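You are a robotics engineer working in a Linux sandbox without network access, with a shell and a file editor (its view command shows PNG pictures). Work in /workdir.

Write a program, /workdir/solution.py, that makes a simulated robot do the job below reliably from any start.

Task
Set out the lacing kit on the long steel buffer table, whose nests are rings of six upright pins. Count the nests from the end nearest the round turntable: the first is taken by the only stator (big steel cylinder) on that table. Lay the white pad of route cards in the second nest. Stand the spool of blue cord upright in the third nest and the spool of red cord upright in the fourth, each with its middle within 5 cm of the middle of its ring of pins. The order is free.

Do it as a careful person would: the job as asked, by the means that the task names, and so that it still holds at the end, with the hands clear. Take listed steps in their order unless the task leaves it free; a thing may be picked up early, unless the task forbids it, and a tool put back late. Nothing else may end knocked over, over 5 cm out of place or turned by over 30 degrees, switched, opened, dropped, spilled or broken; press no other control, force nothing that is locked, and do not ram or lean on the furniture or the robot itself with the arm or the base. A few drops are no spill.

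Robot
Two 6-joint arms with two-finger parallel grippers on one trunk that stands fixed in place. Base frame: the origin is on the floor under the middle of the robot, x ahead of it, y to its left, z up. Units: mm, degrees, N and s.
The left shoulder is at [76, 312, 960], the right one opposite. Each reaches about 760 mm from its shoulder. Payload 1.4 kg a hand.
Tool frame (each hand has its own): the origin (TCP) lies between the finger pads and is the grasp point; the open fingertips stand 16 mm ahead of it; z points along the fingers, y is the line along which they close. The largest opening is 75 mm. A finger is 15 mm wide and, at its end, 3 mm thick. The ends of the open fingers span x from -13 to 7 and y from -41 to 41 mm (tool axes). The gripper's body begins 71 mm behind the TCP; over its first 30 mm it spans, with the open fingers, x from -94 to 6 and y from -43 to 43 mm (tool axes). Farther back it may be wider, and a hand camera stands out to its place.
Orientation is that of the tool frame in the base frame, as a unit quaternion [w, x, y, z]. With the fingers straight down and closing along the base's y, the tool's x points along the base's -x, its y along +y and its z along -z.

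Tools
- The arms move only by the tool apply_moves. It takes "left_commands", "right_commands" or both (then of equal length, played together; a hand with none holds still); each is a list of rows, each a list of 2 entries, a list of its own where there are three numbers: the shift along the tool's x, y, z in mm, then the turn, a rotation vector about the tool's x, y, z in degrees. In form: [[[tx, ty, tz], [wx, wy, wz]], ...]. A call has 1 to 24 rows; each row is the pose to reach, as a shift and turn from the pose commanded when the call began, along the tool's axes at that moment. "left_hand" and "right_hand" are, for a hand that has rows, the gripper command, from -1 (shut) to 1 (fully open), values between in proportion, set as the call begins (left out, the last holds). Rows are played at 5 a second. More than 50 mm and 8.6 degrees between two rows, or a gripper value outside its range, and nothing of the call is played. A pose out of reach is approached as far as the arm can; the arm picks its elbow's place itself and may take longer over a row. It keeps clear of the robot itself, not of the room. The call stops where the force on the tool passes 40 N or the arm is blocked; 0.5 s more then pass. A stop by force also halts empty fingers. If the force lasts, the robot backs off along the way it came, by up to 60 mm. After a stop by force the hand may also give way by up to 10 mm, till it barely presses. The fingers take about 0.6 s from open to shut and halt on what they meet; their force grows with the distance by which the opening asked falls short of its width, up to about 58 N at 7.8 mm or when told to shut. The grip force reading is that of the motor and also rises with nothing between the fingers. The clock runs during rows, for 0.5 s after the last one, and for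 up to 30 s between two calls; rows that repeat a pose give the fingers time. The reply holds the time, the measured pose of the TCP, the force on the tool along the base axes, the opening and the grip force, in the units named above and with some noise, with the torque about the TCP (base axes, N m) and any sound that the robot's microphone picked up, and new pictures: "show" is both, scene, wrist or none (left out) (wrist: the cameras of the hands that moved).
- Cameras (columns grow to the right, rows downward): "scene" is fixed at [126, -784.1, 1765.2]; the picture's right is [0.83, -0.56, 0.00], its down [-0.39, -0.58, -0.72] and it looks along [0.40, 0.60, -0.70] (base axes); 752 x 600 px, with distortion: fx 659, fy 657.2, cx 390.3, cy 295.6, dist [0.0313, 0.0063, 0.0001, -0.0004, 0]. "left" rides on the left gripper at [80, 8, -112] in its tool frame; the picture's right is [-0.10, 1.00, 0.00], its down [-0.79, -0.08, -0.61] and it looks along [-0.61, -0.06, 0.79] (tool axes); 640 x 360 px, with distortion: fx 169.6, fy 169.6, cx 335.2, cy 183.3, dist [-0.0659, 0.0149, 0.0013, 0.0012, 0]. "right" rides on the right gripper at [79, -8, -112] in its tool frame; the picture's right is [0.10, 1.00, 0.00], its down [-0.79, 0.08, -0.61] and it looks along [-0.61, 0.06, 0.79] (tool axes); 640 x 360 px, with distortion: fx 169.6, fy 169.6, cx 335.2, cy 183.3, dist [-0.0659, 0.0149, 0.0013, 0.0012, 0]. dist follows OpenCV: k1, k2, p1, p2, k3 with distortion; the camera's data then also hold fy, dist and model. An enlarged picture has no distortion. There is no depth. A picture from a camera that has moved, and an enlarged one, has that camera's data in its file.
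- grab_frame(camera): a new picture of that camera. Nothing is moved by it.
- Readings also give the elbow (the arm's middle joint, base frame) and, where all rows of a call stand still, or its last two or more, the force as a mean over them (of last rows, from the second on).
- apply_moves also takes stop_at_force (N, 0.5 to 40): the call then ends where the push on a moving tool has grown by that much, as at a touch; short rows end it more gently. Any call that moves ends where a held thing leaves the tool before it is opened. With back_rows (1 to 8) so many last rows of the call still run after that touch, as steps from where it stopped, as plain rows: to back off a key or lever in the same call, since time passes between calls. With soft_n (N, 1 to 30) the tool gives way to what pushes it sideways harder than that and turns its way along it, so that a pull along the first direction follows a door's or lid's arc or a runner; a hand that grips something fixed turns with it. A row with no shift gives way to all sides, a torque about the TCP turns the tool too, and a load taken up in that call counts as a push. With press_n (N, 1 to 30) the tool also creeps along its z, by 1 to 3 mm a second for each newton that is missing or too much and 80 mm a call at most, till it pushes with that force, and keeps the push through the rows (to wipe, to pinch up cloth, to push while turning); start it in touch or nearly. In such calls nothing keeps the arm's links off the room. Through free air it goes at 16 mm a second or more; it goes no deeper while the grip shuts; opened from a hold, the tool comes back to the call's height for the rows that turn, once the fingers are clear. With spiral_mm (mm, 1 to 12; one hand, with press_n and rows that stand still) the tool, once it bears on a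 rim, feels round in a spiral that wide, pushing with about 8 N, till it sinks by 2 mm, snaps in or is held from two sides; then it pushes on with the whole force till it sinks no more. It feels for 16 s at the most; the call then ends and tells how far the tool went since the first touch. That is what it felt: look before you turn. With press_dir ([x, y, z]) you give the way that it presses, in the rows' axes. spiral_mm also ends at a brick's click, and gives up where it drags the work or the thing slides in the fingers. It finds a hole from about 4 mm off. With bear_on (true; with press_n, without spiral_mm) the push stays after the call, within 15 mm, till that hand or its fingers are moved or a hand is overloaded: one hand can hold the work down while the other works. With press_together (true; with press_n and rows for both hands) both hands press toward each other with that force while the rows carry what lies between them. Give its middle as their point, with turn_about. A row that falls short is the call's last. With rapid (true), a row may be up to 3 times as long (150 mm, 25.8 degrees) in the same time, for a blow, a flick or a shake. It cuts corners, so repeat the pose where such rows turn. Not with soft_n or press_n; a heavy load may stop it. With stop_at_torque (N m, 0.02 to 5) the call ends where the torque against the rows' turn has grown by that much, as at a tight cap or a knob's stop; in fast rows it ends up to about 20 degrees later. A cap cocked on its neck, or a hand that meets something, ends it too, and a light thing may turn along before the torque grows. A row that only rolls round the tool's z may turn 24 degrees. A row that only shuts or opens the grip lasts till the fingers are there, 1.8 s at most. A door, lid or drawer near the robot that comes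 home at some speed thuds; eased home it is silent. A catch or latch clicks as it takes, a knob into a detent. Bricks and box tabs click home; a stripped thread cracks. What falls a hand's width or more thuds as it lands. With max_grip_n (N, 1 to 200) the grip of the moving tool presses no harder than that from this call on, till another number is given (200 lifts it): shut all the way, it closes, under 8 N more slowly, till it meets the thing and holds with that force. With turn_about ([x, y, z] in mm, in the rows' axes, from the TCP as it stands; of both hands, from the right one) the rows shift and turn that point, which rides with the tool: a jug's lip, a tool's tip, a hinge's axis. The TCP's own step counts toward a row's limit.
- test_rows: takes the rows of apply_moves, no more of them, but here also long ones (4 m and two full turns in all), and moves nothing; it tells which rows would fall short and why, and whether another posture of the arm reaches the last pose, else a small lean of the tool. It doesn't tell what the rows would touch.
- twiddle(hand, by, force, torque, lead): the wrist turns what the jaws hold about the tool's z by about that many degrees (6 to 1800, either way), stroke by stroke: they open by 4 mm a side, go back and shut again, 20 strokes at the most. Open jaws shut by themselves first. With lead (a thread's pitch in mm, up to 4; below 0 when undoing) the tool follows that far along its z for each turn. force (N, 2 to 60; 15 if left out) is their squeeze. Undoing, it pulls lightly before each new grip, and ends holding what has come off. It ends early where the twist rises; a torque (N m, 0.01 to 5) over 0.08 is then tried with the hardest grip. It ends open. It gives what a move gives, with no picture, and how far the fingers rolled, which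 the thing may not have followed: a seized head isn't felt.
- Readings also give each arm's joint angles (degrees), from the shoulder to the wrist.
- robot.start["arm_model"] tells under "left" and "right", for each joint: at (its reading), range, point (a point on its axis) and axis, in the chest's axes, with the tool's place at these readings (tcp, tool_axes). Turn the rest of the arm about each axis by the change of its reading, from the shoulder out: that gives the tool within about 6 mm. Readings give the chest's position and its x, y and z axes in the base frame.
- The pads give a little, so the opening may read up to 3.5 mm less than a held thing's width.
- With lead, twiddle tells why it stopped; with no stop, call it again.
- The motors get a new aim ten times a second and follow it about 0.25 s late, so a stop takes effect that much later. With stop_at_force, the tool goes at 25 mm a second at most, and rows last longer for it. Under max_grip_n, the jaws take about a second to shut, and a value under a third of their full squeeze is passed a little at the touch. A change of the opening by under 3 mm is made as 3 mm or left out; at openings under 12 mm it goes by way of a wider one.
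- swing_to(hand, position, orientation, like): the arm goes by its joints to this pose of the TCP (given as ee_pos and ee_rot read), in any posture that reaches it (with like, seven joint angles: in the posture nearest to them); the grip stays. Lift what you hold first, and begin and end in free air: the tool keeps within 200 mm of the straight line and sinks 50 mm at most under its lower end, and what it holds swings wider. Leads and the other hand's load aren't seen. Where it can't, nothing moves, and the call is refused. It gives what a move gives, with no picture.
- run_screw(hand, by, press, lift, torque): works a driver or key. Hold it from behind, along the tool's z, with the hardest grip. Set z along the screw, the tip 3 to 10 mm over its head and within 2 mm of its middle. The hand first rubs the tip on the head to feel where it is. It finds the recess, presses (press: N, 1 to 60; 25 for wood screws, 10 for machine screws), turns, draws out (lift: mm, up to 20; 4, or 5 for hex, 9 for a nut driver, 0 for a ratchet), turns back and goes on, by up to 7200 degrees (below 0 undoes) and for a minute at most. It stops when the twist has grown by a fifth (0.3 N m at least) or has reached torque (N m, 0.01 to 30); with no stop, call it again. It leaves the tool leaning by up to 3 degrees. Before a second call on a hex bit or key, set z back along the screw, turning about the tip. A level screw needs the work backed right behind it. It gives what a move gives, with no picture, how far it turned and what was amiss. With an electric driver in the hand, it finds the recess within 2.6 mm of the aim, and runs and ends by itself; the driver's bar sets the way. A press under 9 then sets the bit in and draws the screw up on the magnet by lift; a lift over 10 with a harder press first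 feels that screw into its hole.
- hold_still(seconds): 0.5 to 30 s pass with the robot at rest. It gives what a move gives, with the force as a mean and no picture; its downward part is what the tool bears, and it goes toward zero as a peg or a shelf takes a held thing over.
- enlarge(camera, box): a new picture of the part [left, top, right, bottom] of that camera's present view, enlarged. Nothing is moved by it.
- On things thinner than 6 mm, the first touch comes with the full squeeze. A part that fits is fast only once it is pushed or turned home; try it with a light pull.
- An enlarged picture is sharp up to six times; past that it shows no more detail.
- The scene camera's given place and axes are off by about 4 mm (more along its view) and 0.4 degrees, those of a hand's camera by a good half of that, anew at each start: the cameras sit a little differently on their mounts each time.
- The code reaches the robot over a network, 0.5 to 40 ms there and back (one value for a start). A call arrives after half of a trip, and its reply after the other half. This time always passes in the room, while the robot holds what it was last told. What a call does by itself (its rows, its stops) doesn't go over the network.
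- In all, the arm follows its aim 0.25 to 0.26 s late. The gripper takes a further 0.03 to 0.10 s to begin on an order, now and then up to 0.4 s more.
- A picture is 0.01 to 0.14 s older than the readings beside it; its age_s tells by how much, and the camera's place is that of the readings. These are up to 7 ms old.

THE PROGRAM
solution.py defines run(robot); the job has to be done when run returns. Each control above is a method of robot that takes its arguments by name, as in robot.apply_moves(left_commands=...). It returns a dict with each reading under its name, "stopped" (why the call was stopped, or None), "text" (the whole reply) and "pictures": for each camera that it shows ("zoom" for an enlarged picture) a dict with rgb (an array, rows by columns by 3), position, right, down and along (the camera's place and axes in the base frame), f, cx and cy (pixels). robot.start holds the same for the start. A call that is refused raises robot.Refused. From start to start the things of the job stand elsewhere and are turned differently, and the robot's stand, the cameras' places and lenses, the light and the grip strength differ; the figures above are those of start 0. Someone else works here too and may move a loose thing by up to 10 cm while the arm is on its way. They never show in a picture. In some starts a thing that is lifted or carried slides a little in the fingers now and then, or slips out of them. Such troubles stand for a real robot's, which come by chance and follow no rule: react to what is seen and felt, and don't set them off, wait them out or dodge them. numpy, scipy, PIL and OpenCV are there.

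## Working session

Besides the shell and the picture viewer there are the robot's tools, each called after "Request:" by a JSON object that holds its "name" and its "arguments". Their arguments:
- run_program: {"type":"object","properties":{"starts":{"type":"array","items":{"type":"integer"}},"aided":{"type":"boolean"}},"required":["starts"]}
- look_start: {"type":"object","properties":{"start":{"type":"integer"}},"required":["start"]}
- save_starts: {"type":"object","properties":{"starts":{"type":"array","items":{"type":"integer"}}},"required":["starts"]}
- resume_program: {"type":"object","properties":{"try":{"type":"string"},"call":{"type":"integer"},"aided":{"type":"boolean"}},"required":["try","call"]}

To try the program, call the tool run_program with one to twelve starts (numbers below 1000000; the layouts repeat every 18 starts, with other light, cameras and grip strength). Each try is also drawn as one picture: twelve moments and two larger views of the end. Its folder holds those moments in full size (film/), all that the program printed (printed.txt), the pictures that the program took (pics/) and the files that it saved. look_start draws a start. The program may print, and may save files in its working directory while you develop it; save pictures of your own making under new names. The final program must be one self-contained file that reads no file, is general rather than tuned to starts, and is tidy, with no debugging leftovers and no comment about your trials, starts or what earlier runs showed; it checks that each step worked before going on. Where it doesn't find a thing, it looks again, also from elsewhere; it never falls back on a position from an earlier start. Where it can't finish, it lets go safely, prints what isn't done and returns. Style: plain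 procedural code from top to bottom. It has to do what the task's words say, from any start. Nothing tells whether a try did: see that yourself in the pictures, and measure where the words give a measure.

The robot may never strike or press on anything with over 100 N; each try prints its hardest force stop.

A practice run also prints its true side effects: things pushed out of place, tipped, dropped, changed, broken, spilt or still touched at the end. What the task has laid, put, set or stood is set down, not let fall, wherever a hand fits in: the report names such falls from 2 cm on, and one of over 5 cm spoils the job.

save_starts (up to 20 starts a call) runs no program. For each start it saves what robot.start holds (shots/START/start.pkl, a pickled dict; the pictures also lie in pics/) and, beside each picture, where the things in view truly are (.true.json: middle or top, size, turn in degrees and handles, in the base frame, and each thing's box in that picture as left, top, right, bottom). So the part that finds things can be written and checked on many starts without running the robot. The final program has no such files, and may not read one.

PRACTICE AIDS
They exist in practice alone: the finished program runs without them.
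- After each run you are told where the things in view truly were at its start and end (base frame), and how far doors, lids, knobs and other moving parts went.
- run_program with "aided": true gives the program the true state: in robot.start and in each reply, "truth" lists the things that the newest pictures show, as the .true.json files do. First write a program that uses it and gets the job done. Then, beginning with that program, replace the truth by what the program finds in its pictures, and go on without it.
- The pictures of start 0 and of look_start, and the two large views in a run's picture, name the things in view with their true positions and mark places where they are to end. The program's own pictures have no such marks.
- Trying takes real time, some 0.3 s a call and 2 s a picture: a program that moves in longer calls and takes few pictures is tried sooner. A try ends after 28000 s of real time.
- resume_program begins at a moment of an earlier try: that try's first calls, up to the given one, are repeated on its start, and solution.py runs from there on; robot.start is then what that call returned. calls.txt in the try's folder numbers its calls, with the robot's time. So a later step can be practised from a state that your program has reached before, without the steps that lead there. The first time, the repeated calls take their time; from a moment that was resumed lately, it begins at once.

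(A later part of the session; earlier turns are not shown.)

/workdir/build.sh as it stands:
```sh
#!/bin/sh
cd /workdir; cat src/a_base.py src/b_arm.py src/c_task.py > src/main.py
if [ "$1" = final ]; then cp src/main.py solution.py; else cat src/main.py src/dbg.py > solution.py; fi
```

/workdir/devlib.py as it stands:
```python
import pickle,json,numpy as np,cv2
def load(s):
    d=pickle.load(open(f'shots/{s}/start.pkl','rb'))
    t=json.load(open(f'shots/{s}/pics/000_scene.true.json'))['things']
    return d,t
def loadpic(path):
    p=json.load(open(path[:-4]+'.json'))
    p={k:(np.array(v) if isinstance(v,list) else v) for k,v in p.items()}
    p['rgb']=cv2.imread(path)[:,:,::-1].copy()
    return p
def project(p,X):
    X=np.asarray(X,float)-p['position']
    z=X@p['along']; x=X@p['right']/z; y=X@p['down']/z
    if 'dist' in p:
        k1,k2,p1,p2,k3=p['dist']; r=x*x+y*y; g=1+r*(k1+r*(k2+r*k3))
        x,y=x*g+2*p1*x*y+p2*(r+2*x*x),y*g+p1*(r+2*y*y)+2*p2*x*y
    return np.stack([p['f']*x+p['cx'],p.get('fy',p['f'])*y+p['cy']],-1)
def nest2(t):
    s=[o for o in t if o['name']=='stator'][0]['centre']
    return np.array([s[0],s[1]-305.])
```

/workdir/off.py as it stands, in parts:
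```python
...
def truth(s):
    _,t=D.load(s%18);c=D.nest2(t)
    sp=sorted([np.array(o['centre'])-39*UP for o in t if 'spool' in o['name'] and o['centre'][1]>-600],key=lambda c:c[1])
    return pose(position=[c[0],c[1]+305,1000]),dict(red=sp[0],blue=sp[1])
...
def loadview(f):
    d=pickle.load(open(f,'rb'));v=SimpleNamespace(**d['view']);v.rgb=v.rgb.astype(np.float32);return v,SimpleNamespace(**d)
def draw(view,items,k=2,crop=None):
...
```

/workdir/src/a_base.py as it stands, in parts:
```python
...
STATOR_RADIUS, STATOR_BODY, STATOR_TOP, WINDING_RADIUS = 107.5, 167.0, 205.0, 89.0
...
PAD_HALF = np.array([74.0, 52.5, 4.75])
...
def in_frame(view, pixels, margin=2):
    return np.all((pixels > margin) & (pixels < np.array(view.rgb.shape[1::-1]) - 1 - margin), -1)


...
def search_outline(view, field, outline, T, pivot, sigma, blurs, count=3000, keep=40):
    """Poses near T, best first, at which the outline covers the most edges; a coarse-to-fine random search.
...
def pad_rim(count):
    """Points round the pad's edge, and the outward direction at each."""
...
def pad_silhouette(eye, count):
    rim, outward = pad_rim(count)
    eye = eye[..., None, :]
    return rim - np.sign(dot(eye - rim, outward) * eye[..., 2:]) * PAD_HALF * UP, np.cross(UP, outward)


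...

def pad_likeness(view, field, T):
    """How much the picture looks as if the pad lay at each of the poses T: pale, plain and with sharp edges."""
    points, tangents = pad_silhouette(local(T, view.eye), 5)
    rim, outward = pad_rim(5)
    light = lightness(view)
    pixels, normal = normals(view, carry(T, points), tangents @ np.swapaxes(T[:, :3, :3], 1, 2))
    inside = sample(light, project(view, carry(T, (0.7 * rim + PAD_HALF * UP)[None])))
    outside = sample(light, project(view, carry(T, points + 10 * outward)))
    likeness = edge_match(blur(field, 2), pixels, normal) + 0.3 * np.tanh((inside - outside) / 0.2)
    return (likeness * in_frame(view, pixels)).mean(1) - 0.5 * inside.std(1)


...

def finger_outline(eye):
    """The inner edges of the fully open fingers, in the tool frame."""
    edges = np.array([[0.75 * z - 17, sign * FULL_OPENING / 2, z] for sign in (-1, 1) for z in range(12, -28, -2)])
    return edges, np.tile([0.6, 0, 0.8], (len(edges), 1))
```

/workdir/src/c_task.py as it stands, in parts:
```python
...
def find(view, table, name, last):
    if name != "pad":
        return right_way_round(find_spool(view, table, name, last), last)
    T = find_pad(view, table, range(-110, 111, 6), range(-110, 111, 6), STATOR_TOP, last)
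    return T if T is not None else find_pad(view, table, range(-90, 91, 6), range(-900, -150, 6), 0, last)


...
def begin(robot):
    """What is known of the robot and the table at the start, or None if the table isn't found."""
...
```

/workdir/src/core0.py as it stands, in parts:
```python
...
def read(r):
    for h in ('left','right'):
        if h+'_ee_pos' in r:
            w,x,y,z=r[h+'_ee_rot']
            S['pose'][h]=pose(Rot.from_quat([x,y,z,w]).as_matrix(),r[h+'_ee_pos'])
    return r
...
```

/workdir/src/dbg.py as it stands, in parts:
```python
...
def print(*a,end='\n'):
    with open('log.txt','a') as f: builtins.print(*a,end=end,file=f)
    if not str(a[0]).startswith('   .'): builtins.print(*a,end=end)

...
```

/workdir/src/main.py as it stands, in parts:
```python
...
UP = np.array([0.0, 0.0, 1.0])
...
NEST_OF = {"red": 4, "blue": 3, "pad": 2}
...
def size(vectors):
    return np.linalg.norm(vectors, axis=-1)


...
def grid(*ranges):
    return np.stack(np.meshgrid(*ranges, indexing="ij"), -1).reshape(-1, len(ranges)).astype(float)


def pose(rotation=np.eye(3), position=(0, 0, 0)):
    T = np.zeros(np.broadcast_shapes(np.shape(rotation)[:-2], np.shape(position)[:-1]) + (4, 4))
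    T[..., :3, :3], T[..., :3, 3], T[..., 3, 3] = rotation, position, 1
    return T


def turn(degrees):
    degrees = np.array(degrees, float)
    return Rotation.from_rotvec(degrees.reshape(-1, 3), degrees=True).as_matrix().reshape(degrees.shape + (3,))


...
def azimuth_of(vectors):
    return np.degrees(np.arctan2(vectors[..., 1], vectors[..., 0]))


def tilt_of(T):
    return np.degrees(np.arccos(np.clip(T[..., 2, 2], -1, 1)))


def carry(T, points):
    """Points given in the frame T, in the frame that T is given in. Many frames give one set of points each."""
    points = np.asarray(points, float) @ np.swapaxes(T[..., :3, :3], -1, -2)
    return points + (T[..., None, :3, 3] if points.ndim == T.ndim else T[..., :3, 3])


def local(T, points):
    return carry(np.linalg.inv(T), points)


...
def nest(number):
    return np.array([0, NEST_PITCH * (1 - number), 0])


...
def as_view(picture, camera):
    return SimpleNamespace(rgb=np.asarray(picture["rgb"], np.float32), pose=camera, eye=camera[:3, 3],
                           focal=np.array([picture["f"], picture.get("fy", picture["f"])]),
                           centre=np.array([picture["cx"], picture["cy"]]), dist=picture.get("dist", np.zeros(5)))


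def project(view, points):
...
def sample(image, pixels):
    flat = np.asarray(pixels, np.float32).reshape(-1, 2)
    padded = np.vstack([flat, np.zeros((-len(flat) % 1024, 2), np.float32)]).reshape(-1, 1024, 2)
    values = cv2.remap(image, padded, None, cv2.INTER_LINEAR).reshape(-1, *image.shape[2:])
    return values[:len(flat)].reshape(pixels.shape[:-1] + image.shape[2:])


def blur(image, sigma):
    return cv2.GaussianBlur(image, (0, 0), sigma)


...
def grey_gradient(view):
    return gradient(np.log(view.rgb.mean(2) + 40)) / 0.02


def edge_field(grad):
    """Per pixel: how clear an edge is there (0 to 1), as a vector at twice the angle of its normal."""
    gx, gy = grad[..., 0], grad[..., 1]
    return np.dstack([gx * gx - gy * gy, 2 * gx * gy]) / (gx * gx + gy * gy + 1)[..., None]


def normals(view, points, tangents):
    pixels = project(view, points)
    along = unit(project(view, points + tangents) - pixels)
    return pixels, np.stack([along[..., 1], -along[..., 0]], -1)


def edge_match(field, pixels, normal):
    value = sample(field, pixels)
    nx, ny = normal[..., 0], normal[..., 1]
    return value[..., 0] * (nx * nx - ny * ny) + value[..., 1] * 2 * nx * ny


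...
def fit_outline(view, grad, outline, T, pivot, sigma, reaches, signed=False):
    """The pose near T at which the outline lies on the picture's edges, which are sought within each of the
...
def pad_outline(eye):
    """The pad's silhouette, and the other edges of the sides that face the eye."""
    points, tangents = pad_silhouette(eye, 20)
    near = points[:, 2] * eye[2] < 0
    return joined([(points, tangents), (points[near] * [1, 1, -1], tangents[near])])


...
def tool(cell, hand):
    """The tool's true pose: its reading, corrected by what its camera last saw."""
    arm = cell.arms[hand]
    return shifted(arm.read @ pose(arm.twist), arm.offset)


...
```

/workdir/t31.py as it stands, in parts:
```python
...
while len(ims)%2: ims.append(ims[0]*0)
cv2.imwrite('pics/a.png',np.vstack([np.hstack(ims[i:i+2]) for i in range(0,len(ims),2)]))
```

```bash
cd /workdir && cat > t32.py <<'E'
exec(open('off.py').read())
import os
class Rb:
    def __init__(s,d): s.start=d
    def grab_frame(s,camera): return s.start
for s in map(int,sys.argv[1:]):
    d,t=D.load(s);tab,tr=truth(s)
    f=f'shots/{s}/cell.pkl'
    if os.path.exists(f) and not os.environ.get('FRESH'): cell=pickle.load(open(f,'rb'))
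    else:
        cell=begin(Rb(d))
        if cell: cell.robot=None;pickle.dump(cell,open(f,'wb'))
    if cell is None: print(s,'NO TABLE');continue
    v=as_view(d['pictures']['scene'],cell.scene_camera);fix=tab@np.linalg.inv(cell.table)
    out=[s,'cam',v.eye.round(),'tab',carry(cell.table,nest(3))[:2]-carry(tab,nest(3))[:2],round(float(azimuth_of(cell.table[:3,0])),1)]
    tr['pad']=carry(tab,[-2,-65,209.75])
    for n in NEST_OF:
        T=find(v,cell.table,n,None)
        e=None if T is None else (fix@T)[:3,3]-tr[n]
        out+=[n,'NONE' if e is None else ('' if size(e)<5 and tilt_of(T)<3 else f'BAD{e}')]
    print(*out,flush=True)
E
export OMP_NUM_THREADS=1; (python t32.py $(seq 0 46) > o1.txt 2>&1 & python t32.py $(seq 47 53) $(seq 1000 1039) > o2.txt 2>&1; wait); cat o1.txt o2.txt
```

```text
0 cam [ 129. -784. 1760.] tab [ 9.6 -2.7] -0.4 red  blue  pad 
1 cam [ -73.  585. 1691.] tab [-0.4 -5.9] -0.3 red  blue  pad NONE
2 cam [ 293. -827. 1830.] tab [-5.7  1.5] 0.6 red  blue  pad 
3 cam [ -85. -809. 2174.] tab [-3.1 10.8] 0.2 red  blue  pad 
4 cam [ 703. -868. 1741.] tab [-4.   3.8] 0.1 red  blue  pad 
5 cam [ 638. -938. 1612.] tab [ 6.3 -2.1] -0.4 red  blue  pad 
6 cam [  24. -543. 1943.] tab [-3.   5.6] 0.5 red  blue  pad 
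7 cam [-182. -588. 1730.] tab [-3.4 -1.8] -0.5 red  blue  pad 
8 cam [  14. -579. 1941.] tab [3.7 0.2] -0.1 red  blue  pad 
9 cam [ 857.  442. 1941.] tab [-5.   6.3] 0.1 red  blue  pad 
10 cam [ 489.  692. 1776.] tab [  1.1 -11.2] 0.2 red  blue  pad 
11 cam [ 773.  613. 1791.] tab [ 1.5 -0.8] -0.0 red  blue  pad 
12 cam [1051. -655. 1736.] tab [0.5 1.2] 0.1 red  blue  pad 
13 cam [ 100. -907. 2143.] tab [8.7 3.6] -0.1 red  blue  pad 
14 cam [ 231. -840. 1709.] tab [-0.9 -3.2] -0.2 red  blue  pad 
15 cam [ 403. -879. 1925.] tab [-10.8   5.8] 0.1 red  blue  pad 
16 cam [ 718. -508. 1909.] tab [-6.8 -1.6] 0.0 red  blue  pad 
17 cam [  -6. -700. 1777.] tab [ 3.1 -4. ] -0.4 red  blue  pad 
18 cam [ 966. -733. 1682.] tab [0.9 0.4] -0.2 red  blue  pad 
19 cam [ 966.  522. 1752.] tab [ 7.5 -0.4] 0.0 red  blue  pad 
20 cam [ 845. -747. 1798.] tab [ -2.5 -11.6] 0.3 red  blue  pad 
21 cam [ 160. -664. 1934.] tab [-5.2 -5.4] 0.0 red  blue  pad 
22 cam [ 823. -794. 1770.] tab [5.3 6.5] -0.1 red  blue  pad 
23 cam [ 821.  438. 1910.] tab [-2.3  8.3] -0.2 red  blue  pad 
24 cam [1170. -889. 1976.] tab [-2.2 -3.9] -0.3 red  blue  pad 
25 cam [ 692.  449. 1909.] tab [6.4 0. ] 0.1 red  blue  pad 
26 cam [ 871. -667. 1856.] tab [-5.7 -0. ] -0.1 red  blue  pad 
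27 cam [  76. -949. 2223.] tab [2.  4.4] 0.3 red  blue  pad 
28 cam [1128. -918. 1932.] tab [-8.5  5.3] 0.1 red  blue  pad 
29 cam [ 715. -645. 1952.] tab [-3.2 -4.2] 0.2 red  blue  pad 
30 cam [ 373. -768. 1896.] tab [ 3.3 -6.3] 0.3 red  blue  pad 
31 cam [ -30. -857. 2128.] tab [4.9 5.6] 0.0 red  blue  pad 
32 cam [ -41. -721. 2177.] tab [-3.7  7.6] -0.2 red  blue  pad 
33 cam [1058.  299. 1933.] tab [-1.  -1.8] -0.1 red  blue  pad 
34 cam [  10. -539. 1829.] tab [-4.9 -1. ] 0.3 red  blue  pad 
35 cam [   1. -729. 1761.] tab [ 4.5 -0.8] -0.1 red  blue  pad 
36 cam [ 498. -806. 1793.] tab [-0.8  2.8] 0.5 red  blue  pad 
37 cam [ -90. -713. 1691.] tab [7.2 0.5] -0.1 red  blue  pad 
38 cam [ 466. -933. 1716.] tab [ 0.5 -1.3] 0.1 red  blue  pad 
39 cam [1052.  743. 2072.] tab [7.  8.1] 0.0 red  blue  pad 
40 cam [ 591. -722. 1911.] tab [ 1.5 -1.8] -0.1 red  blue  pad BAD[-1.6 -9.1 -0.4]
41 cam [  98. -633. 1880.] tab [8.4 4.9] -0.2 red  blue  pad 
42 cam [-117. -662. 1766.] tab [-12.9   0.4] 0.1 red  blue  pad 
43 cam [ 950. -735. 1696.] tab [-0.9  8.9] 0.2 red  blue  pad 
44 cam [ 480. -981. 1633.] tab [1.6 3.4] -0.1 red  blue  pad 
45 cam [ 152. -822. 1866.] tab [-1.7  0.7] -0.1 red  blue  pad BAD[ 8.9 -1.4  0.1]
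46 cam [1048.  456. 1679.] tab [1.4 1.4] 0.0 red  blue  pad 
47 cam [ 164. -890. 1726.] tab [ 1.3 -2.1] -0.1 red  blue  pad BAD[ 8.  -2.3  0.1]
48 cam [  941. -1147.  1848.] tab [-5.4  2. ] 0.2 red  blue  pad 
49 cam [1192.  374. 1749.] tab [10.5 -2.4] 0.5 red  blue  pad 
50 cam [ -47. -749. 1647.] tab [ 0.9 -3. ] -0.1 red  blue  pad BAD[ 7.  -2.6 -0.2]
51 cam [  98. -984. 1718.] tab [2.8 6.8] -0.1 red  blue  pad 
52 cam [ 472. -834. 1644.] tab [-1.7 -2.3] -0.2 red  blue  pad 
53 cam [ 977.  652. 1594.] tab [-5.6 -8.7] -0.2 red  blue  pad 
1000 cam [  78. -590. 1908.] tab [-7.3 -5.2] -0.2 red  blue  pad 
1001 cam [ 880.  401. 1905.] tab [-4.2 -6.3] -0.3 red  blue  pad 
1002 cam [ 123. -904. 1667.] tab [ 1.6 -6. ] -0.2 red  blue  pad 
1003 cam [  17. -772. 1698.] tab [-1.9  9.6] 0.1 red  blue  pad 
1004 cam [ 876.  336. 1913.] tab [ 9.6 -9.4] 0.0 red  blue  pad 
1005 cam [  526. -1018.  1729.] tab [ 3.1 -0.4] -0.4 red  blue  pad 
1006 cam [ 310. -774. 1723.] tab [4.8 0.1] -0.4 red  blue  pad 
1007 cam [  -1. -916. 2106.] tab [-4.3  7.3] 0.1 red  blue  pad BAD[  1.1 -12.6  -0. ]
1008 cam [  619. -1001.  2108.] tab [-5.7 -3.3] -0.4 red  blue  pad BAD[  2.2 -12.1  -0.2]
1009 cam [1077. -435. 1826.] tab [4.1 0.2] 0.1 red  blue  pad 
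1010 cam [  -2. -695. 1832.] tab [-2.7 -1.8] 0.2 red  blue  pad 
1011 cam [  -4. -491. 1964.] tab [ 4.2 -4.9] -0.2 red  blue  pad 
1012 cam [1055. -742. 1615.] tab [-1.1  4.1] -0.1 red  blue  pad 
1013 cam [ 303. -880. 1727.] tab [-1.3 -2.1] -0.2 red  blue  pad 
1014 cam [ 265. -795. 1852.] tab [-2.2  9.1] 0.0 red  blue  pad 
1015 cam [ -93. -576. 1817.] tab [-0.2 -1.5] 0.0 red  blue  pad 
1016 cam [   8.  601. 1812.] tab [2. 0.] 0.1 red  blue  pad 
1017 cam [ 418. -855. 1886.] tab [-3.3  0.1] -0.1 red  blue  pad 
1018 cam [ 163. -638. 1898.] tab [ 2.1 -2.4] -0.3 red  blue  pad 
1019 cam [ 375. -952. 1691.] tab [-1.  -1.5] 0.2 red  blue  pad 
1020 cam [ 857.  451. 1916.] tab [ 1.3 -7.1] 0.3 red  blue  pad 
1021 cam [ 301.  649. 1801.] tab [ 8.9 -0.6] 0.3 red  blue  pad BAD[ 8.4  0.8 -0.4]
1022 cam [ 404. -841. 1758.] tab [-4.8 11. ] -0.1 red  blue  pad 
1023 cam [  61. -768. 1950.] tab [-6.2  9.1] 0.4 red  blue  pad 
1024 cam [1195. -912. 1745.] tab [-12.4  -2.9] 0.4 red  blue  pad 
1025 cam [  152. -1154.  1896.] tab [-2.6  1.6] 0.1 red  blue  pad 
1026 cam [ 864. -774. 1725.] tab [-4.5 -0.4] 0.1 red  blue  pad 
1027 cam [  81.  591. 1782.] tab [-7.9  8.3] -0.2 red  blue  pad 
1028 cam [  19. -770. 2258.] tab [-1.9  5.2] 0.1 red  blue  pad 
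1029 cam [1056.  578. 1655.] tab [ 1.5 -3.8] -0.0 red  blue  pad 
1030 cam [  87.  636. 1788.] tab [-9.7  1.2] -0.1 red  blue  pad BAD[ 8.3  1.3 -0.3]
1031 cam [ 686. -792. 1790.] tab [-1.2 -5.4] 0.5 red  blue  pad 
1032 cam [ 653. -949. 1632.] tab [ 2.8 -2.6] -0.1 red  blue  pad 
1033 cam [ 614.  654. 1744.] tab [ 0.9 -0.2] -0.1 red  blue  pad 
1034 cam [  -78. -1067.  1954.] tab [0.4 4.4] -0.2 red  blue  pad 
1035 cam [ 109. -820. 1867.] tab [1.  0.3] -0.1 red  blue  pad BAD[ 8.9 -1.5 -0.3]
1036 cam [ -18. -517. 1905.] tab [-2.8  3.1] -0.0 red  blue  pad 
1037 cam [ 270. -669. 1980.] tab [-7.7  3.5] 0.6 red  blue  pad BAD[ 1.5 -9.1 -0.2]
1038 cam [ 738. -789. 1815.] tab [-3.7 -9.3] 0.4 red  blue  pad 
1039 cam [1077.  573. 1680.] tab [-10.    5.8] -0.6 red  blue  pad 
```

```bash
cd /workdir && cat > t33.py <<'E'
exec(open('off.py').read())
ims=[]
for s in map(int,sys.argv[1:]):
    d,t=D.load(s);cell=pickle.load(open(f'shots/{s}/cell.pkl','rb'));v=as_view(d['pictures']['scene'],cell.scene_camera)
    L=cell.table@pose(turn(90*UP),[-2,-65,209.75]);T=find(v,cell.table,'pad',None)
    k=int(2000/ (v.focal[0]*148/size(v.eye-L[:3,3]))/8+.5);w=390//k
    im=draw(v,[(T,pad_outline,(0,255,0))] if T is not None else [],k,(L[:3,3],w,w*3//4));im=cv2.resize(im,(390,292));cv2.putText(im,str(s),(5,15),0,0.5,(0,255,255));ims.append(im)
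while len(ims)%4: ims.append(ims[0]*0)
cv2.imwrite('pics/a.png',np.vstack([np.hstack(ims[i:i+4]) for i in range(0,len(ims),4)]))
E
python t33.py 40 45 47 50 1007 1008 1021 1030 1035 1037 1016 1033
```

```text
(no output)
```

View /workdir/pics/a.png

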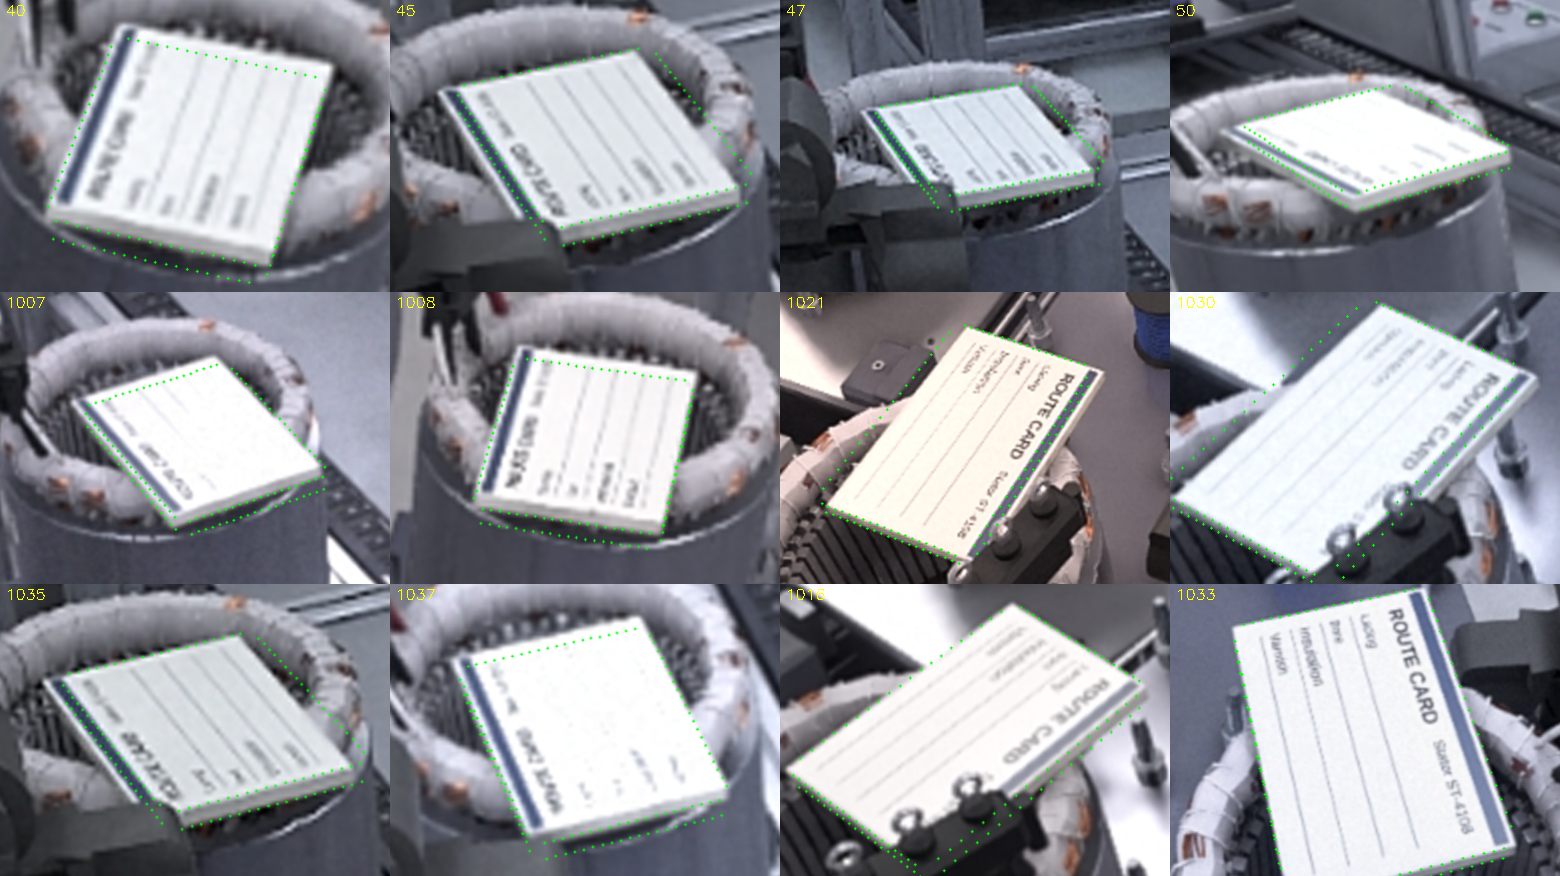

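```bash
cd /workdir && cat > t34.py <<'E'
exec(open('off.py').read())
for s in map(int,sys.argv[1:]):
    d,t=D.load(s);cell=pickle.load(open(f'shots/{s}/cell.pkl','rb'));v=as_view(d['pictures']['scene'],cell.scene_camera);g=grey_gradient(v);fld=edge_field(g)
    L=cell.table@pose(turn(90*UP),[-2,-65,209.75]);T=find(v,cell.table,'pad',None)
    A,sa=fit_outline(v,g,pad_outline,L,L[:3,3],[3,3,.4,.3,.3,1],[1.5,1])
    out=[]
    for X in (A,T):
        if X is None: continue
        _,sp=fit_outline(v,g,pad_outline,X,X[:3,3],[1e-3]*6,[1]);p,tg=pad_outline(local(X,v.eye))
        em=edge_match(blur(fld,.7),*normals(v,carry(X,p),tg@X[:3,:3].T))
        out+=[local(L,X[:3,3]),(100*sp.reshape(-1,20).mean(1)).round(),round(100*sp.mean()),'em',round(100*em.mean()),'|']
    print(s,*out)
    if s in (1033,1021):
        ys=np.arange(-56,56,0.25);P=grid(np.arange(-60,0,2),ys,[4.75]);prof=sample(v.rgb.mean(2),project(v,carry(A,P))).reshape(-1,len(ys)).mean(0)
        print([(y,int(q)) for y,q in zip(ys[-80::3].tolist(),prof[-80::3])],[(y,int(q)) for y,q in zip(ys[:30:3].tolist(),prof[:30:3])])
E
python t34.py 1 40 45 47 50 1007 1008 1021 1030 1035 1037 1016 1033
```

```text
1 [ 1.3  1.6 -0.1] [30. 38. 95. 59. 27. 44.] 49 em 44 |
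40 [2.3 1.  0.1] [77. 60. 87. 86. 34. 86.] 72 em 71 | [-9.1  1.6 -0.4] [64. 59. 65. 85. 86. 89.] 75 em 72 |
45 [-1. -0. -0.] [89. 48. 81. 79. 57. 52.] 68 em 63 | [-1.4 -8.9  0.1] [90. 76. 84. 33. 87. 52.] 70 em 65 |
47 [-1.3 -1.2 -0.1] [84. 60. 79. 54. 56. 57.] 65 em 58 | [-2.3 -8.   0.1] [86. 68. 81. 39. 81. 57.] 69 em 59 |
50 [-1.8 -0.3 -0.1] [81. 53. 84. 63. 84. 40.] 67 em 64 | [-2.6 -7.  -0.2] [78. 62. 70. 66. 63. 40.] 63 em 65 |
1007 [-1. -1. -0.] [90. 82. 82. 62. 71. 43.] 72 em 66 | [-12.6  -1.1  -0. ] [63. 77. 61. 63. 71. 76.] 68 em 66 |
1008 [ 0.1 -1.7  0. ] [87. 57. 88. 89. 35. 85.] 73 em 70 | [-12.1  -2.2  -0.2] [64. 56. 68. 84. 87. 90.] 75 em 71 |
1021 [ 0.9  0.6 -0. ] [77. 25. 82. 78. 52. 64.] 63 em 64 | [ 0.8 -8.4 -0.4] [81. 71. 84. 42. 43. 84.] 67 em 72 |
[(36.0, 191), (36.75, 224), (37.5, 243), (38.25, 246), (39.0, 246), (39.75, 246), (40.5, 247), (41.25, 239), (42.0, 205), (42.75, 152), (43.5, 114), (44.25, 103), (45.0, 104), (45.75, 106), (46.5, 104), (47.25, 102), (48.0, 109), (48.75, 142), (49.5, 194), (50.25, 234), (51.0, 241), (51.75, 224), (52.5, 194), (53.25, 172), (54.0, 165), (54.75, 159), (55.5, 144)] [(-56.0, 107), (-55.25, 109), (-54.5, 112), (-53.75, 126), (-53.0, 157), (-52.25, 199), (-51.5, 231), (-50.75, 244), (-50.0, 246), (-49.25, 247)]
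1030 [ 1.3  1.  -0. ] [53. 32. 85. 85. 36. 35.] 54 em 58 | [ 1.3 -8.3 -0.3] [55. 66. 80. 29. 43. 72.] 58 em 61 |
1035 [-1.2  0.1 -0. ] [87. 49. 77. 79. 49. 57.] 66 em 61 | [-1.5 -8.9 -0.3] [88. 76. 79. 39. 87. 56.] 71 em 63 |
1037 [ 0.8 -1.1  0. ] [88. 83. 73. 67. 70. 23.] 67 em 63 | [-9.1 -1.5 -0.2] [65. 77. 59. 69. 72. 61.] 67 em 64 |
1016 [ 1.2  1.3 -0. ] [59. 50. 76. 70. 45. 54.] 59 em 60 | [ 1.3  1.4 -0.4] [54. 50. 79. 68. 50. 53.] 59 em 60 |
1033 [ 1.5 -0.6 -0.1] [80. 92. 84. 87. 74. 86.] 84 em 81 | [ 1.6 -0.7 -0.2] [81. 91. 93. 88. 73. 89.] 86 em 82 |
[(36.0, 185), (36.75, 219), (37.5, 241), (38.25, 247), (39.0, 247), (39.75, 248), (40.5, 248), (41.25, 244), (42.0, 222), (42.75, 175), (43.5, 133), (44.25, 118), (45.0, 118), (45.75, 119), (46.5, 119), (47.25, 117), (48.0, 120), (48.75, 141), (49.5, 187), (50.25, 228), (51.0, 235), (51.75, 204), (52.5, 152), (53.25, 114), (54.0, 101), (54.75, 98), (55.5, 97)] [(-56.0, 125), (-55.25, 126), (-54.5, 124), (-53.75, 126), (-53.0, 152), (-52.25, 199), (-51.5, 234), (-50.75, 244), (-50.0, 245), (-49.25, 245)]
```

```bash
cd /workdir && python - <<'E'
s=open('src/a_base.py').read()
old=s[s.index('def pad_likeness('):s.index('def finger_outline(')]
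new='''def pad_likeness(view, field, light, T, margin):
    """How much the picture looks as if the pad lay at each of the poses T: with sharp edges, plain, and paler
    than what lies round it. The margin is how far from its edges that is judged."""
    points, tangents = pad_silhouette(local(T, view.eye), 5 if len(T) > 99 else 20)
    rim, outward = pad_rim(points.shape[1] // 4)
    pixels, normal = normals(view, carry(T, points), tangents @ np.swapaxes(T[:, :3, :3], 1, 2))
    inside = sample(light, project(view, carry(T, (rim - margin * outward + PAD_HALF * UP)[None])))
    outside = sample(light, project(view, carry(T, points + margin * outward)))
    likeness = edge_match(field, pixels, normal) + 0.3 * np.tanh((inside - outside) / 0.2)
    return (likeness * in_frame(view, pixels)).mean(1) - 0.5 * inside.std(1)
'''
open('t35.py','w').write('''exec(open('off.py').read())
def contrast(view,T,m=2.5):
    rim,outward=pad_rim(20);points,_=pad_silhouette(local(T,view.eye),20)
    light=np.log(view.rgb.mean(2)+10)
    a,b=(project(view,carry(T,p)) for p in (rim-m*outward+PAD_HALF*UP,points+m*outward))
    return (np.tanh((sample(light,a)-sample(light,b))/0.2)*in_frame(view,b)).mean()
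def cands(v,table,xs,ys,z):
    g=grey_gradient(v);field=edge_field(g);places=grid(xs,ys,[z+PAD_HALF[2]]);tries=[]
    for yaw in range(0,180,6):
        T=table@pose(turn(yaw*UP),places);l=pad_likeness(v,field,T);tries.append((l.max(),T[l.argmax()]))
    out=[];sg=[8,8,0.4,0.3,0.3,5]
    for k,(l0,G) in enumerate(sorted(tries,key=lambda e:-e[0])[:3]):
        for j,T in enumerate(search_outline(v,field,pad_outline,G,G[:3,3],sg,[3,2,1.5,1,0.7],1000,15)):
            T,s=fit_outline(v,g,pad_outline,T,T[:3,3],sg,[1.5,1])
            out.append(dict(T=T,k=k,j=j,sup=s.mean(),sil=s[:80].mean(),con=contrast(v,T),lik=pad_likeness(v,field,T[None])[0]))
    return out
R=[]
part=int(sys.argv[1])
for s in (list(range(54))+list(range(1000,1040)))[part::2]:
    d,t=D.load(s);cell=pickle.load(open(f'shots/{s}/cell.pkl','rb'));v=as_view(d['pictures']['scene'],cell.scene_camera)
    R.append(('start',s,cell.table@pose(turn(90*UP),[-2,-65,209.75]),cands(v,cell.table,range(-110,111,6),range(-110,111,6),STATOR_TOP)))
for run in sorted(glob.glob('runs/031*')+glob.glob('runs/027*')+glob.glob('runs/025*')+['runs/028_start1'])[part::2]:
    cell=SimpleNamespace(**pickle.load(open(sorted(glob.glob(run+'/state*'))[0],'rb'))[0])
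    L=cell.table@pose(turn(90*UP),[-2,-65,209.75])
    for f in sorted(glob.glob(run+'/view*.pkl')):
        v,d=loadview(f)
        if d.hand=='left' and not d.load and d.tool[2,3]>1250: R.append(('hand',f[5:],L,cands(v,cell.table,range(-110,111,6),range(-110,111,6),STATOR_TOP)))
    v=as_view(D.loadpic(sorted(glob.glob(run+'/pics/*scene.png'))[-1]),cell.scene_camera)
    R.append(('gone',run[5:],None,cands(v,cell.table,range(-110,111,6),range(-110,111,6),STATOR_TOP)))
    c=cands(v,cell.table,range(-90,91,6),range(-900,-150,6),0);R.append(('laid',run[5:],max(c,key=lambda c:c['sup']+c['con'])['T'],c))
    v,d=loadview(sorted(glob.glob(run+'/view*.pkl'))[-1])
    R.append(('laidhand',run[5:],R[-1][2],cands(v,cell.table,range(-90,91,6),range(-900,-150,6),0)))
    R.append(('gonehand',run[5:],None,cands(v,cell.table,range(-110,111,6),range(-110,111,6),STATOR_TOP)))
    v=as_view(D.loadpic(sorted(glob.glob(run+'/pics/*scene.png'))[1]),cell.scene_camera)
    R.append(('notyet',run[5:],None,cands(v,cell.table,range(-90,91,6),range(-900,-150,6),0)))
pickle.dump(R,open(f'padc{part}.pkl','wb'))
''')
E
export OMP_NUM_THREADS=1; (timeout 570 python t35.py 0 & timeout 570 python t35.py 1; wait); ls -la padc*
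```

```text
-rw-r--r-- 1 agent agent 1784834 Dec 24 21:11 padc0.pkl
-rw-r--r-- 1 agent agent 1723795 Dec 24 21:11 padc1.pkl
```

```bash
cd /workdir && cat > t36.py <<'E'
import pickle,numpy as np
np.set_printoptions(suppress=True,precision=2,linewidth=200)
R=pickle.load(open('padc0.pkl','rb'))+pickle.load(open('padc1.pkl','rb'))
def ev(name,score,J,verbose=False):
    out={}
    for kind,s,L,C in R:
        c=max((c for c in C if c['j']<J),key=score)
        e=None if L is None else np.linalg.norm(c['T'][:3,3]-L[:3,3])
        out.setdefault(kind,[]).append((score(c),e,s,c))
    print(name,J,' '.join(f"{k}: bad {sum(e>5.5 for _,e,*_ in v)}/{len(v)} min {min(x[0] for x in v if x[1]<5.5):.2f};" if v[0][1] is not None else f"{k}: max {max(x[0] for x in v):.2f};" for k,v in out.items()))
    if verbose:
        for k,v in out.items():
            for sc,e,s,c in sorted(v,key=lambda x:x[0]*(1 if v[0][1] is not None else -1))[:5]+[x for x in v if x[1] and x[1]>5.5]:
                print(' ',k,s,f"{sc:.2f}",None if e is None else round(e,1),{q:round(float(c[q]),2) for q in('sup','sil','con','lik','j')})
ev('sup',lambda c:c['sup'],1)
for J in (3,6,15):
    ev('sup+.5con',lambda c:c['sup']+.5*c['con'],J)
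    ev('sup+con',lambda c:c['sup']+c['con'],J)
    ev('sil+con',lambda c:c['sil']+c['con'],J)
    ev('sup+con+lik',lambda c:c['sup']+c['con']+c['lik'],J)
ev('sup+con+lik',lambda c:c['sup']+c['con']+c['lik'],6,True)
E
python t36.py
```

```text
sup 1 start: bad 11/94 min 0.59; hand: bad 29/46 min 0.51; gone: max 0.54; laid: bad 3/33 min 0.51; laidhand: bad 9/33 min 0.68; gonehand: max 0.48; notyet: max 0.49;
sup+.5con 3 start: bad 8/94 min 0.84; hand: bad 29/46 min 0.81; gone: max 0.76; laid: bad 1/33 min 0.49; laidhand: bad 9/33 min 0.98; gonehand: max 0.70; notyet: max 0.69;
sup+con 3 start: bad 8/94 min 1.08; hand: bad 29/46 min 1.09; gone: max 1.05; laid: bad 2/33 min 0.79; laidhand: bad 9/33 min 1.24; gonehand: max 0.94; notyet: max 0.96;
sil+con 3 start: bad 8/94 min 1.05; hand: bad 27/46 min 1.00; gone: max 1.10; laid: bad 2/33 min 0.88; laidhand: bad 9/33 min 1.15; gonehand: max 1.00; notyet: max 1.12;
sup+con+lik 3 start: bad 8/94 min 1.81; hand: bad 27/46 min 1.62; gone: max 1.51; laid: bad 2/33 min 0.97; laidhand: bad 9/33 min 1.87; gonehand: max 1.32; notyet: max 1.46;
sup+.5con 6 start: bad 7/94 min 0.85; hand: bad 29/46 min 0.81; gone: max 0.77; laid: bad 1/33 min 0.50; laidhand: bad 8/33 min 0.98; gonehand: max 0.77; notyet: max 0.70;
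sup+con 6 start: bad 7/94 min 1.09; hand: bad 29/46 min 1.09; gone: max 1.06; laid: bad 2/33 min 0.79; laidhand: bad 8/33 min 1.24; gonehand: max 1.11; notyet: max 0.97;
sil+con 6 start: bad 7/94 min 1.05; hand: bad 29/46 min 1.00; gone: max 1.11; laid: bad 2/33 min 0.88; laidhand: bad 9/33 min 1.15; gonehand: max 1.20; notyet: max 1.13;
sup+con+lik 6 start: bad 7/94 min 1.84; hand: bad 28/46 min 1.62; gone: max 1.51; laid: bad 2/33 min 0.97; laidhand: bad 8/33 min 1.87; gonehand: max 1.52; notyet: max 1.47;
sup+.5con 15 start: bad 8/94 min 0.85; hand: bad 30/46 min 0.81; gone: max 0.77; laid: bad 0/33 min 0.56; laidhand: bad 8/33 min 0.98; gonehand: max 0.78; notyet: max 0.70;
sup+con 15 start: bad 8/94 min 1.10; hand: bad 28/46 min 1.09; gone: max 1.06; laid: bad 0/33 min 0.59; laidhand: bad 8/33 min 1.24; gonehand: max 1.13; notyet: max 0.98;
sil+con 15 start: bad 8/94 min 1.06; hand: bad 28/46 min 1.00; gone: max 1.11; laid: bad 1/33 min 0.53; laidhand: bad 9/33 min 1.15; gonehand: max 1.22; notyet: max 1.13;
sup+con+lik 15 start: bad 8/94 min 1.85; hand: bad 29/46 min 1.62; gone: max 1.52; laid: bad 0/33 min 0.98; laidhand: bad 8/33 min 1.87; gonehand: max 1.54; notyet: max 1.47;
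sup+con+lik 6 start: bad 7/94 min 1.84; hand: bad 28/46 min 1.62; gone: max 1.51; laid: bad 2/33 min 0.97; laidhand: bad 8/33 min 1.87; gonehand: max 1.52; notyet: max 1.47;
  start 1 1.56 9.9 {'sup': 0.42, 'sil': 0.49, 'con': 0.7, 'lik': 0.44, 'j': 3.0}
  start 1030 1.82 8.1 {'sup': 0.59, 'sil': 0.58, 'con': 0.53, 'lik': 0.7, 'j': 2.0}
  start 1027 1.84 5.0 {'sup': 0.61, 'sil': 0.57, 'con': 0.48, 'lik': 0.75, 'j': 3.0}
  start 1020 1.88 3.8 {'sup': 0.78, 'sil': 0.74, 'con': 0.4, 'lik': 0.7, 'j': 5.0}
  start 1016 1.89 1.9 {'sup': 0.59, 'sil': 0.62, 'con': 0.69, 'lik': 0.61, 'j': 0.0}
  start 1008 2.08 12.7 {'sup': 0.75, 'sil': 0.69, 'con': 0.62, 'lik': 0.7, 'j': 4.0}
  start 1030 1.82 8.1 {'sup': 0.59, 'sil': 0.58, 'con': 0.53, 'lik': 0.7, 'j': 2.0}
  start 1 1.56 9.9 {'sup': 0.42, 'sil': 0.49, 'con': 0.7, 'lik': 0.44, 'j': 3.0}
  start 45 2.07 9.1 {'sup': 0.7, 'sil': 0.7, 'con': 0.58, 'lik': 0.79, 'j': 4.0}
  start 1007 2.02 12.5 {'sup': 0.67, 'sil': 0.68, 'con': 0.65, 'lik': 0.71, 'j': 3.0}
  start 1009 1.98 10.0 {'sup': 0.62, 'sil': 0.62, 'con': 0.61, 'lik': 0.75, 'j': 1.0}
  start 1021 1.90 8.4 {'sup': 0.67, 'sil': 0.69, 'con': 0.47, 'lik': 0.75, 'j': 1.0}
  hand 027_start50/view028.pkl 0.87 57.7 {'sup': 0.35, 'sil': 0.37, 'con': 0.2, 'lik': 0.31, 'j': 3.0}
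  hand 025_start42/view026.pkl 0.88 186.8 {'sup': 0.26, 'sil': 0.29, 'con': 0.34, 'lik': 0.28, 'j': 1.0}
  hand 025_start45/view021.pkl 1.01 76.3 {'sup': 0.33, 'sil': 0.35, 'con': 0.33, 'lik': 0.35, 'j': 4.0}
  hand 027_start47/view026.pkl 1.10 112.6 {'sup': 0.3, 'sil': 0.31, 'con': 0.5, 'lik': 0.3, 'j': 5.0}
  hand 031_start56/view026.pkl 1.11 29.0 {'sup': 0.49, 'sil': 0.45, 'con': 0.46, 'lik': 0.16, 'j': 4.0}
  hand 025_start42/view026.pkl 0.88 186.8 {'sup': 0.26, 'sil': 0.29, 'con': 0.34, 'lik': 0.28, 'j': 1.0}
  hand 025_start45/view015.pkl 1.50 26.5 {'sup': 0.53, 'sil': 0.51, 'con': 0.56, 'lik': 0.41, 'j': 5.0}
  hand 025_start45/view021.pkl 1.01 76.3 {'sup': 0.33, 'sil': 0.35, 'con': 0.33, 'lik': 0.35, 'j': 4.0}
  hand 025_start48/view021.pkl 1.86 9.0 {'sup': 0.53, 'sil': 0.56, 'con': 0.64, 'lik': 0.7, 'j': 2.0}
  hand 027_start38/view021.pkl 2.04 6.5 {'sup': 0.58, 'sil': 0.55, 'con': 0.7, 'lik': 0.77, 'j': 4.0}
  hand 027_start44/view015.pkl 1.95 8.4 {'sup': 0.53, 'sil': 0.49, 'con': 0.67, 'lik': 0.75, 'j': 3.0}
  hand 027_start50/view023.pkl 1.77 10.9 {'sup': 0.56, 'sil': 0.54, 'con': 0.61, 'lik': 0.61, 'j': 5.0}
  hand 027_start50/view028.pkl 0.87 57.7 {'sup': 0.35, 'sil': 0.37, 'con': 0.2, 'lik': 0.31, 'j': 3.0}
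  hand 028_start1/view029.pkl 1.61 9.9 {'sup': 0.5, 'sil': 0.53, 'con': 0.46, 'lik': 0.65, 'j': 5.0}
  hand 028_start1/view030.pkl 2.06 11.0 {'sup': 0.64, 'sil': 0.56, 'con': 0.68, 'lik': 0.74, 'j': 3.0}
  hand 031_start59/view016.pkl 1.81 8.6 {'sup': 0.47, 'sil': 0.5, 'con': 0.62, 'lik': 0.72, 'j': 5.0}
  hand 031_start61/view013.pkl 1.91 11.2 {'sup': 0.58, 'sil': 0.59, 'con': 0.64, 'lik': 0.69, 'j': 4.0}
  hand 031_start63/view021.pkl 1.99 9.4 {'sup': 0.59, 'sil': 0.5, 'con': 0.64, 'lik': 0.76, 'j': 5.0}
  hand 025_start40/view015.pkl 2.05 9.9 {'sup': 0.61, 'sil': 0.54, 'con': 0.7, 'lik': 0.74, 'j': 2.0}
  hand 025_start40/view016.pkl 2.01 9.0 {'sup': 0.63, 'sil': 0.58, 'con': 0.66, 'lik': 0.71, 'j': 2.0}
  hand 025_start43/view015.pkl 1.96 9.0 {'sup': 0.57, 'sil': 0.48, 'con': 0.67, 'lik': 0.71, 'j': 1.0}
  hand 027_start14/view021.pkl 1.99 5.8 {'sup': 0.58, 'sil': 0.54, 'con': 0.7, 'lik': 0.7, 'j': 4.0}
  hand 027_start14/view026.pkl 1.20 80.6 {'sup': 0.32, 'sil': 0.34, 'con': 0.51, 'lik': 0.37, 'j': 0.0}
  hand 027_start41/view015.pkl 1.48 7.5 {'sup': 0.42, 'sil': 0.47, 'con': 0.47, 'lik': 0.59, 'j': 3.0}
  hand 027_start41/view016.pkl 1.50 8.6 {'sup': 0.43, 'sil': 0.46, 'con': 0.47, 'lik': 0.6, 'j': 4.0}
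  hand 027_start41/view017.pkl 1.66 8.4 {'sup': 0.47, 'sil': 0.47, 'con': 0.54, 'lik': 0.65, 'j': 5.0}
  hand 027_start41/view022.pkl 1.12 55.0 {'sup': 0.35, 'sil': 0.4, 'con': 0.46, 'lik': 0.3, 'j': 5.0}
  hand 027_start47/view026.pkl 1.10 112.6 {'sup': 0.3, 'sil': 0.31, 'con': 0.5, 'lik': 0.3, 'j': 5.0}
  hand 027_start53/view015.pkl 1.92 7.7 {'sup': 0.52, 'sil': 0.5, 'con': 0.67, 'lik': 0.73, 'j': 0.0}
  hand 031_start54/view023.pkl 2.14 5.9 {'sup': 0.59, 'sil': 0.58, 'con': 0.75, 'lik': 0.8, 'j': 5.0}
  hand 031_start56/view021.pkl 1.88 8.4 {'sup': 0.5, 'sil': 0.51, 'con': 0.62, 'lik': 0.76, 'j': 5.0}
  hand 031_start56/view026.pkl 1.11 29.0 {'sup': 0.49, 'sil': 0.45, 'con': 0.46, 'lik': 0.16, 'j': 4.0}
  hand 031_start60/view021.pkl 1.96 7.0 {'sup': 0.59, 'sil': 0.59, 'con': 0.57, 'lik': 0.8, 'j': 2.0}
  gone 027_start14 1.51 None {'sup': 0.47, 'sil': 0.45, 'con': 0.58, 'lik': 0.46, 'j': 0.0}
  gone 027_start47 1.49 None {'sup': 0.48, 'sil': 0.48, 'con': 0.58, 'lik': 0.43, 'j': 4.0}
  gone 027_start50 1.36 None {'sup': 0.52, 'sil': 0.6, 'con': 0.44, 'lik': 0.39, 'j': 4.0}
  gone 031_start54 1.31 None {'sup': 0.56, 'sil': 0.63, 'con': 0.39, 'lik': 0.36, 'j': 1.0}
  gone 028_start1 1.22 None {'sup': 0.4, 'sil': 0.43, 'con': 0.59, 'lik': 0.23, 'j': 3.0}
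  laid 027_start41 0.90 26.5 {'sup': 0.4, 'sil': 0.43, 'con': 0.02, 'lik': 0.47, 'j': 2.0}
  laid 027_start50 0.97 0.0 {'sup': 0.33, 'sil': 0.42, 'con': 0.47, 'lik': 0.18, 'j': 3.0}
  laid 031_start64 1.33 0.3 {'sup': 0.58, 'sil': 0.49, 'con': 0.38, 'lik': 0.37, 'j': 0.0}
  laid 031_start54 1.38 0.8 {'sup': 0.52, 'sil': 0.51, 'con': 0.56, 'lik': 0.3, 'j': 4.0}
  laid 031_start56 1.46 0.5 {'sup': 0.63, 'sil': 0.56, 'con': 0.36, 'lik': 0.47, 'j': 0.0}
  laid 027_start38 1.95 11.5 {'sup': 0.65, 'sil': 0.62, 'con': 0.68, 'lik': 0.61, 'j': 5.0}
  laid 027_start41 0.90 26.5 {'sup': 0.4, 'sil': 0.43, 'con': 0.02, 'lik': 0.47, 'j': 2.0}
  laidhand 031_start56 1.87 2.9 {'sup': 0.72, 'sil': 0.63, 'con': 0.53, 'lik': 0.63, 'j': 1.0}
  laidhand 027_start47 1.87 4.2 {'sup': 0.76, 'sil': 0.73, 'con': 0.51, 'lik': 0.6, 'j': 2.0}
  laidhand 027_start50 1.87 11.9 {'sup': 0.79, 'sil': 0.72, 'con': 0.47, 'lik': 0.62, 'j': 3.0}
  laidhand 027_start38 1.88 4.4 {'sup': 0.7, 'sil': 0.63, 'con': 0.62, 'lik': 0.55, 'j': 1.0}
  laidhand 025_start43 1.88 7.7 {'sup': 0.7, 'sil': 0.66, 'con': 0.65, 'lik': 0.53, 'j': 3.0}
  laidhand 025_start42 2.38 9.6 {'sup': 0.79, 'sil': 0.79, 'con': 0.7, 'lik': 0.9, 'j': 2.0}
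  laidhand 027_start50 1.87 11.9 {'sup': 0.79, 'sil': 0.72, 'con': 0.47, 'lik': 0.62, 'j': 3.0}
  laidhand 031_start63 2.10 7.1 {'sup': 0.73, 'sil': 0.68, 'con': 0.89, 'lik': 0.47, 'j': 3.0}
  laidhand 031_start65 2.14 5.5 {'sup': 0.77, 'sil': 0.72, 'con': 0.65, 'lik': 0.72, 'j': 2.0}
  laidhand 025_start43 1.88 7.7 {'sup': 0.7, 'sil': 0.66, 'con': 0.65, 'lik': 0.53, 'j': 3.0}
  laidhand 025_start52 1.98 8.6 {'sup': 0.67, 'sil': 0.6, 'con': 0.83, 'lik': 0.49, 'j': 5.0}
  laidhand 027_start41 2.18 6.7 {'sup': 0.74, 'sil': 0.71, 'con': 0.62, 'lik': 0.82, 'j': 1.0}
  laidhand 027_start53 1.92 7.4 {'sup': 0.66, 'sil': 0.58, 'con': 0.8, 'lik': 0.46, 'j': 4.0}
  gonehand 025_start45 1.52 None {'sup': 0.44, 'sil': 0.53, 'con': 0.67, 'lik': 0.41, 'j': 4.0}
  gonehand 027_start38 1.29 None {'sup': 0.35, 'sil': 0.41, 'con': 0.54, 'lik': 0.4, 'j': 1.0}
  gonehand 031_start57 1.24 None {'sup': 0.37, 'sil': 0.4, 'con': 0.55, 'lik': 0.32, 'j': 5.0}
  gonehand 025_start40 1.19 None {'sup': 0.3, 'sil': 0.34, 'con': 0.53, 'lik': 0.36, 'j': 4.0}
  gonehand 031_start55 1.15 None {'sup': 0.26, 'sil': 0.26, 'con': 0.53, 'lik': 0.37, 'j': 3.0}
  notyet 027_start11 1.47 None {'sup': 0.42, 'sil': 0.57, 'con': 0.56, 'lik': 0.5, 'j': 4.0}
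  notyet 025_start42 1.25 None {'sup': 0.36, 'sil': 0.29, 'con': 0.43, 'lik': 0.46, 'j': 0.0}
  notyet 025_start51 1.19 None {'sup': 0.34, 'sil': 0.37, 'con': 0.52, 'lik': 0.34, 'j': 0.0}
  notyet 031_start62 1.13 None {'sup': 0.38, 'sil': 0.29, 'con': 0.5, 'lik': 0.24, 'j': 1.0}
  notyet 031_start59 1.09 None {'sup': 0.3, 'sil': 0.34, 'con': 0.41, 'lik': 0.37, 'j': 4.0}
```

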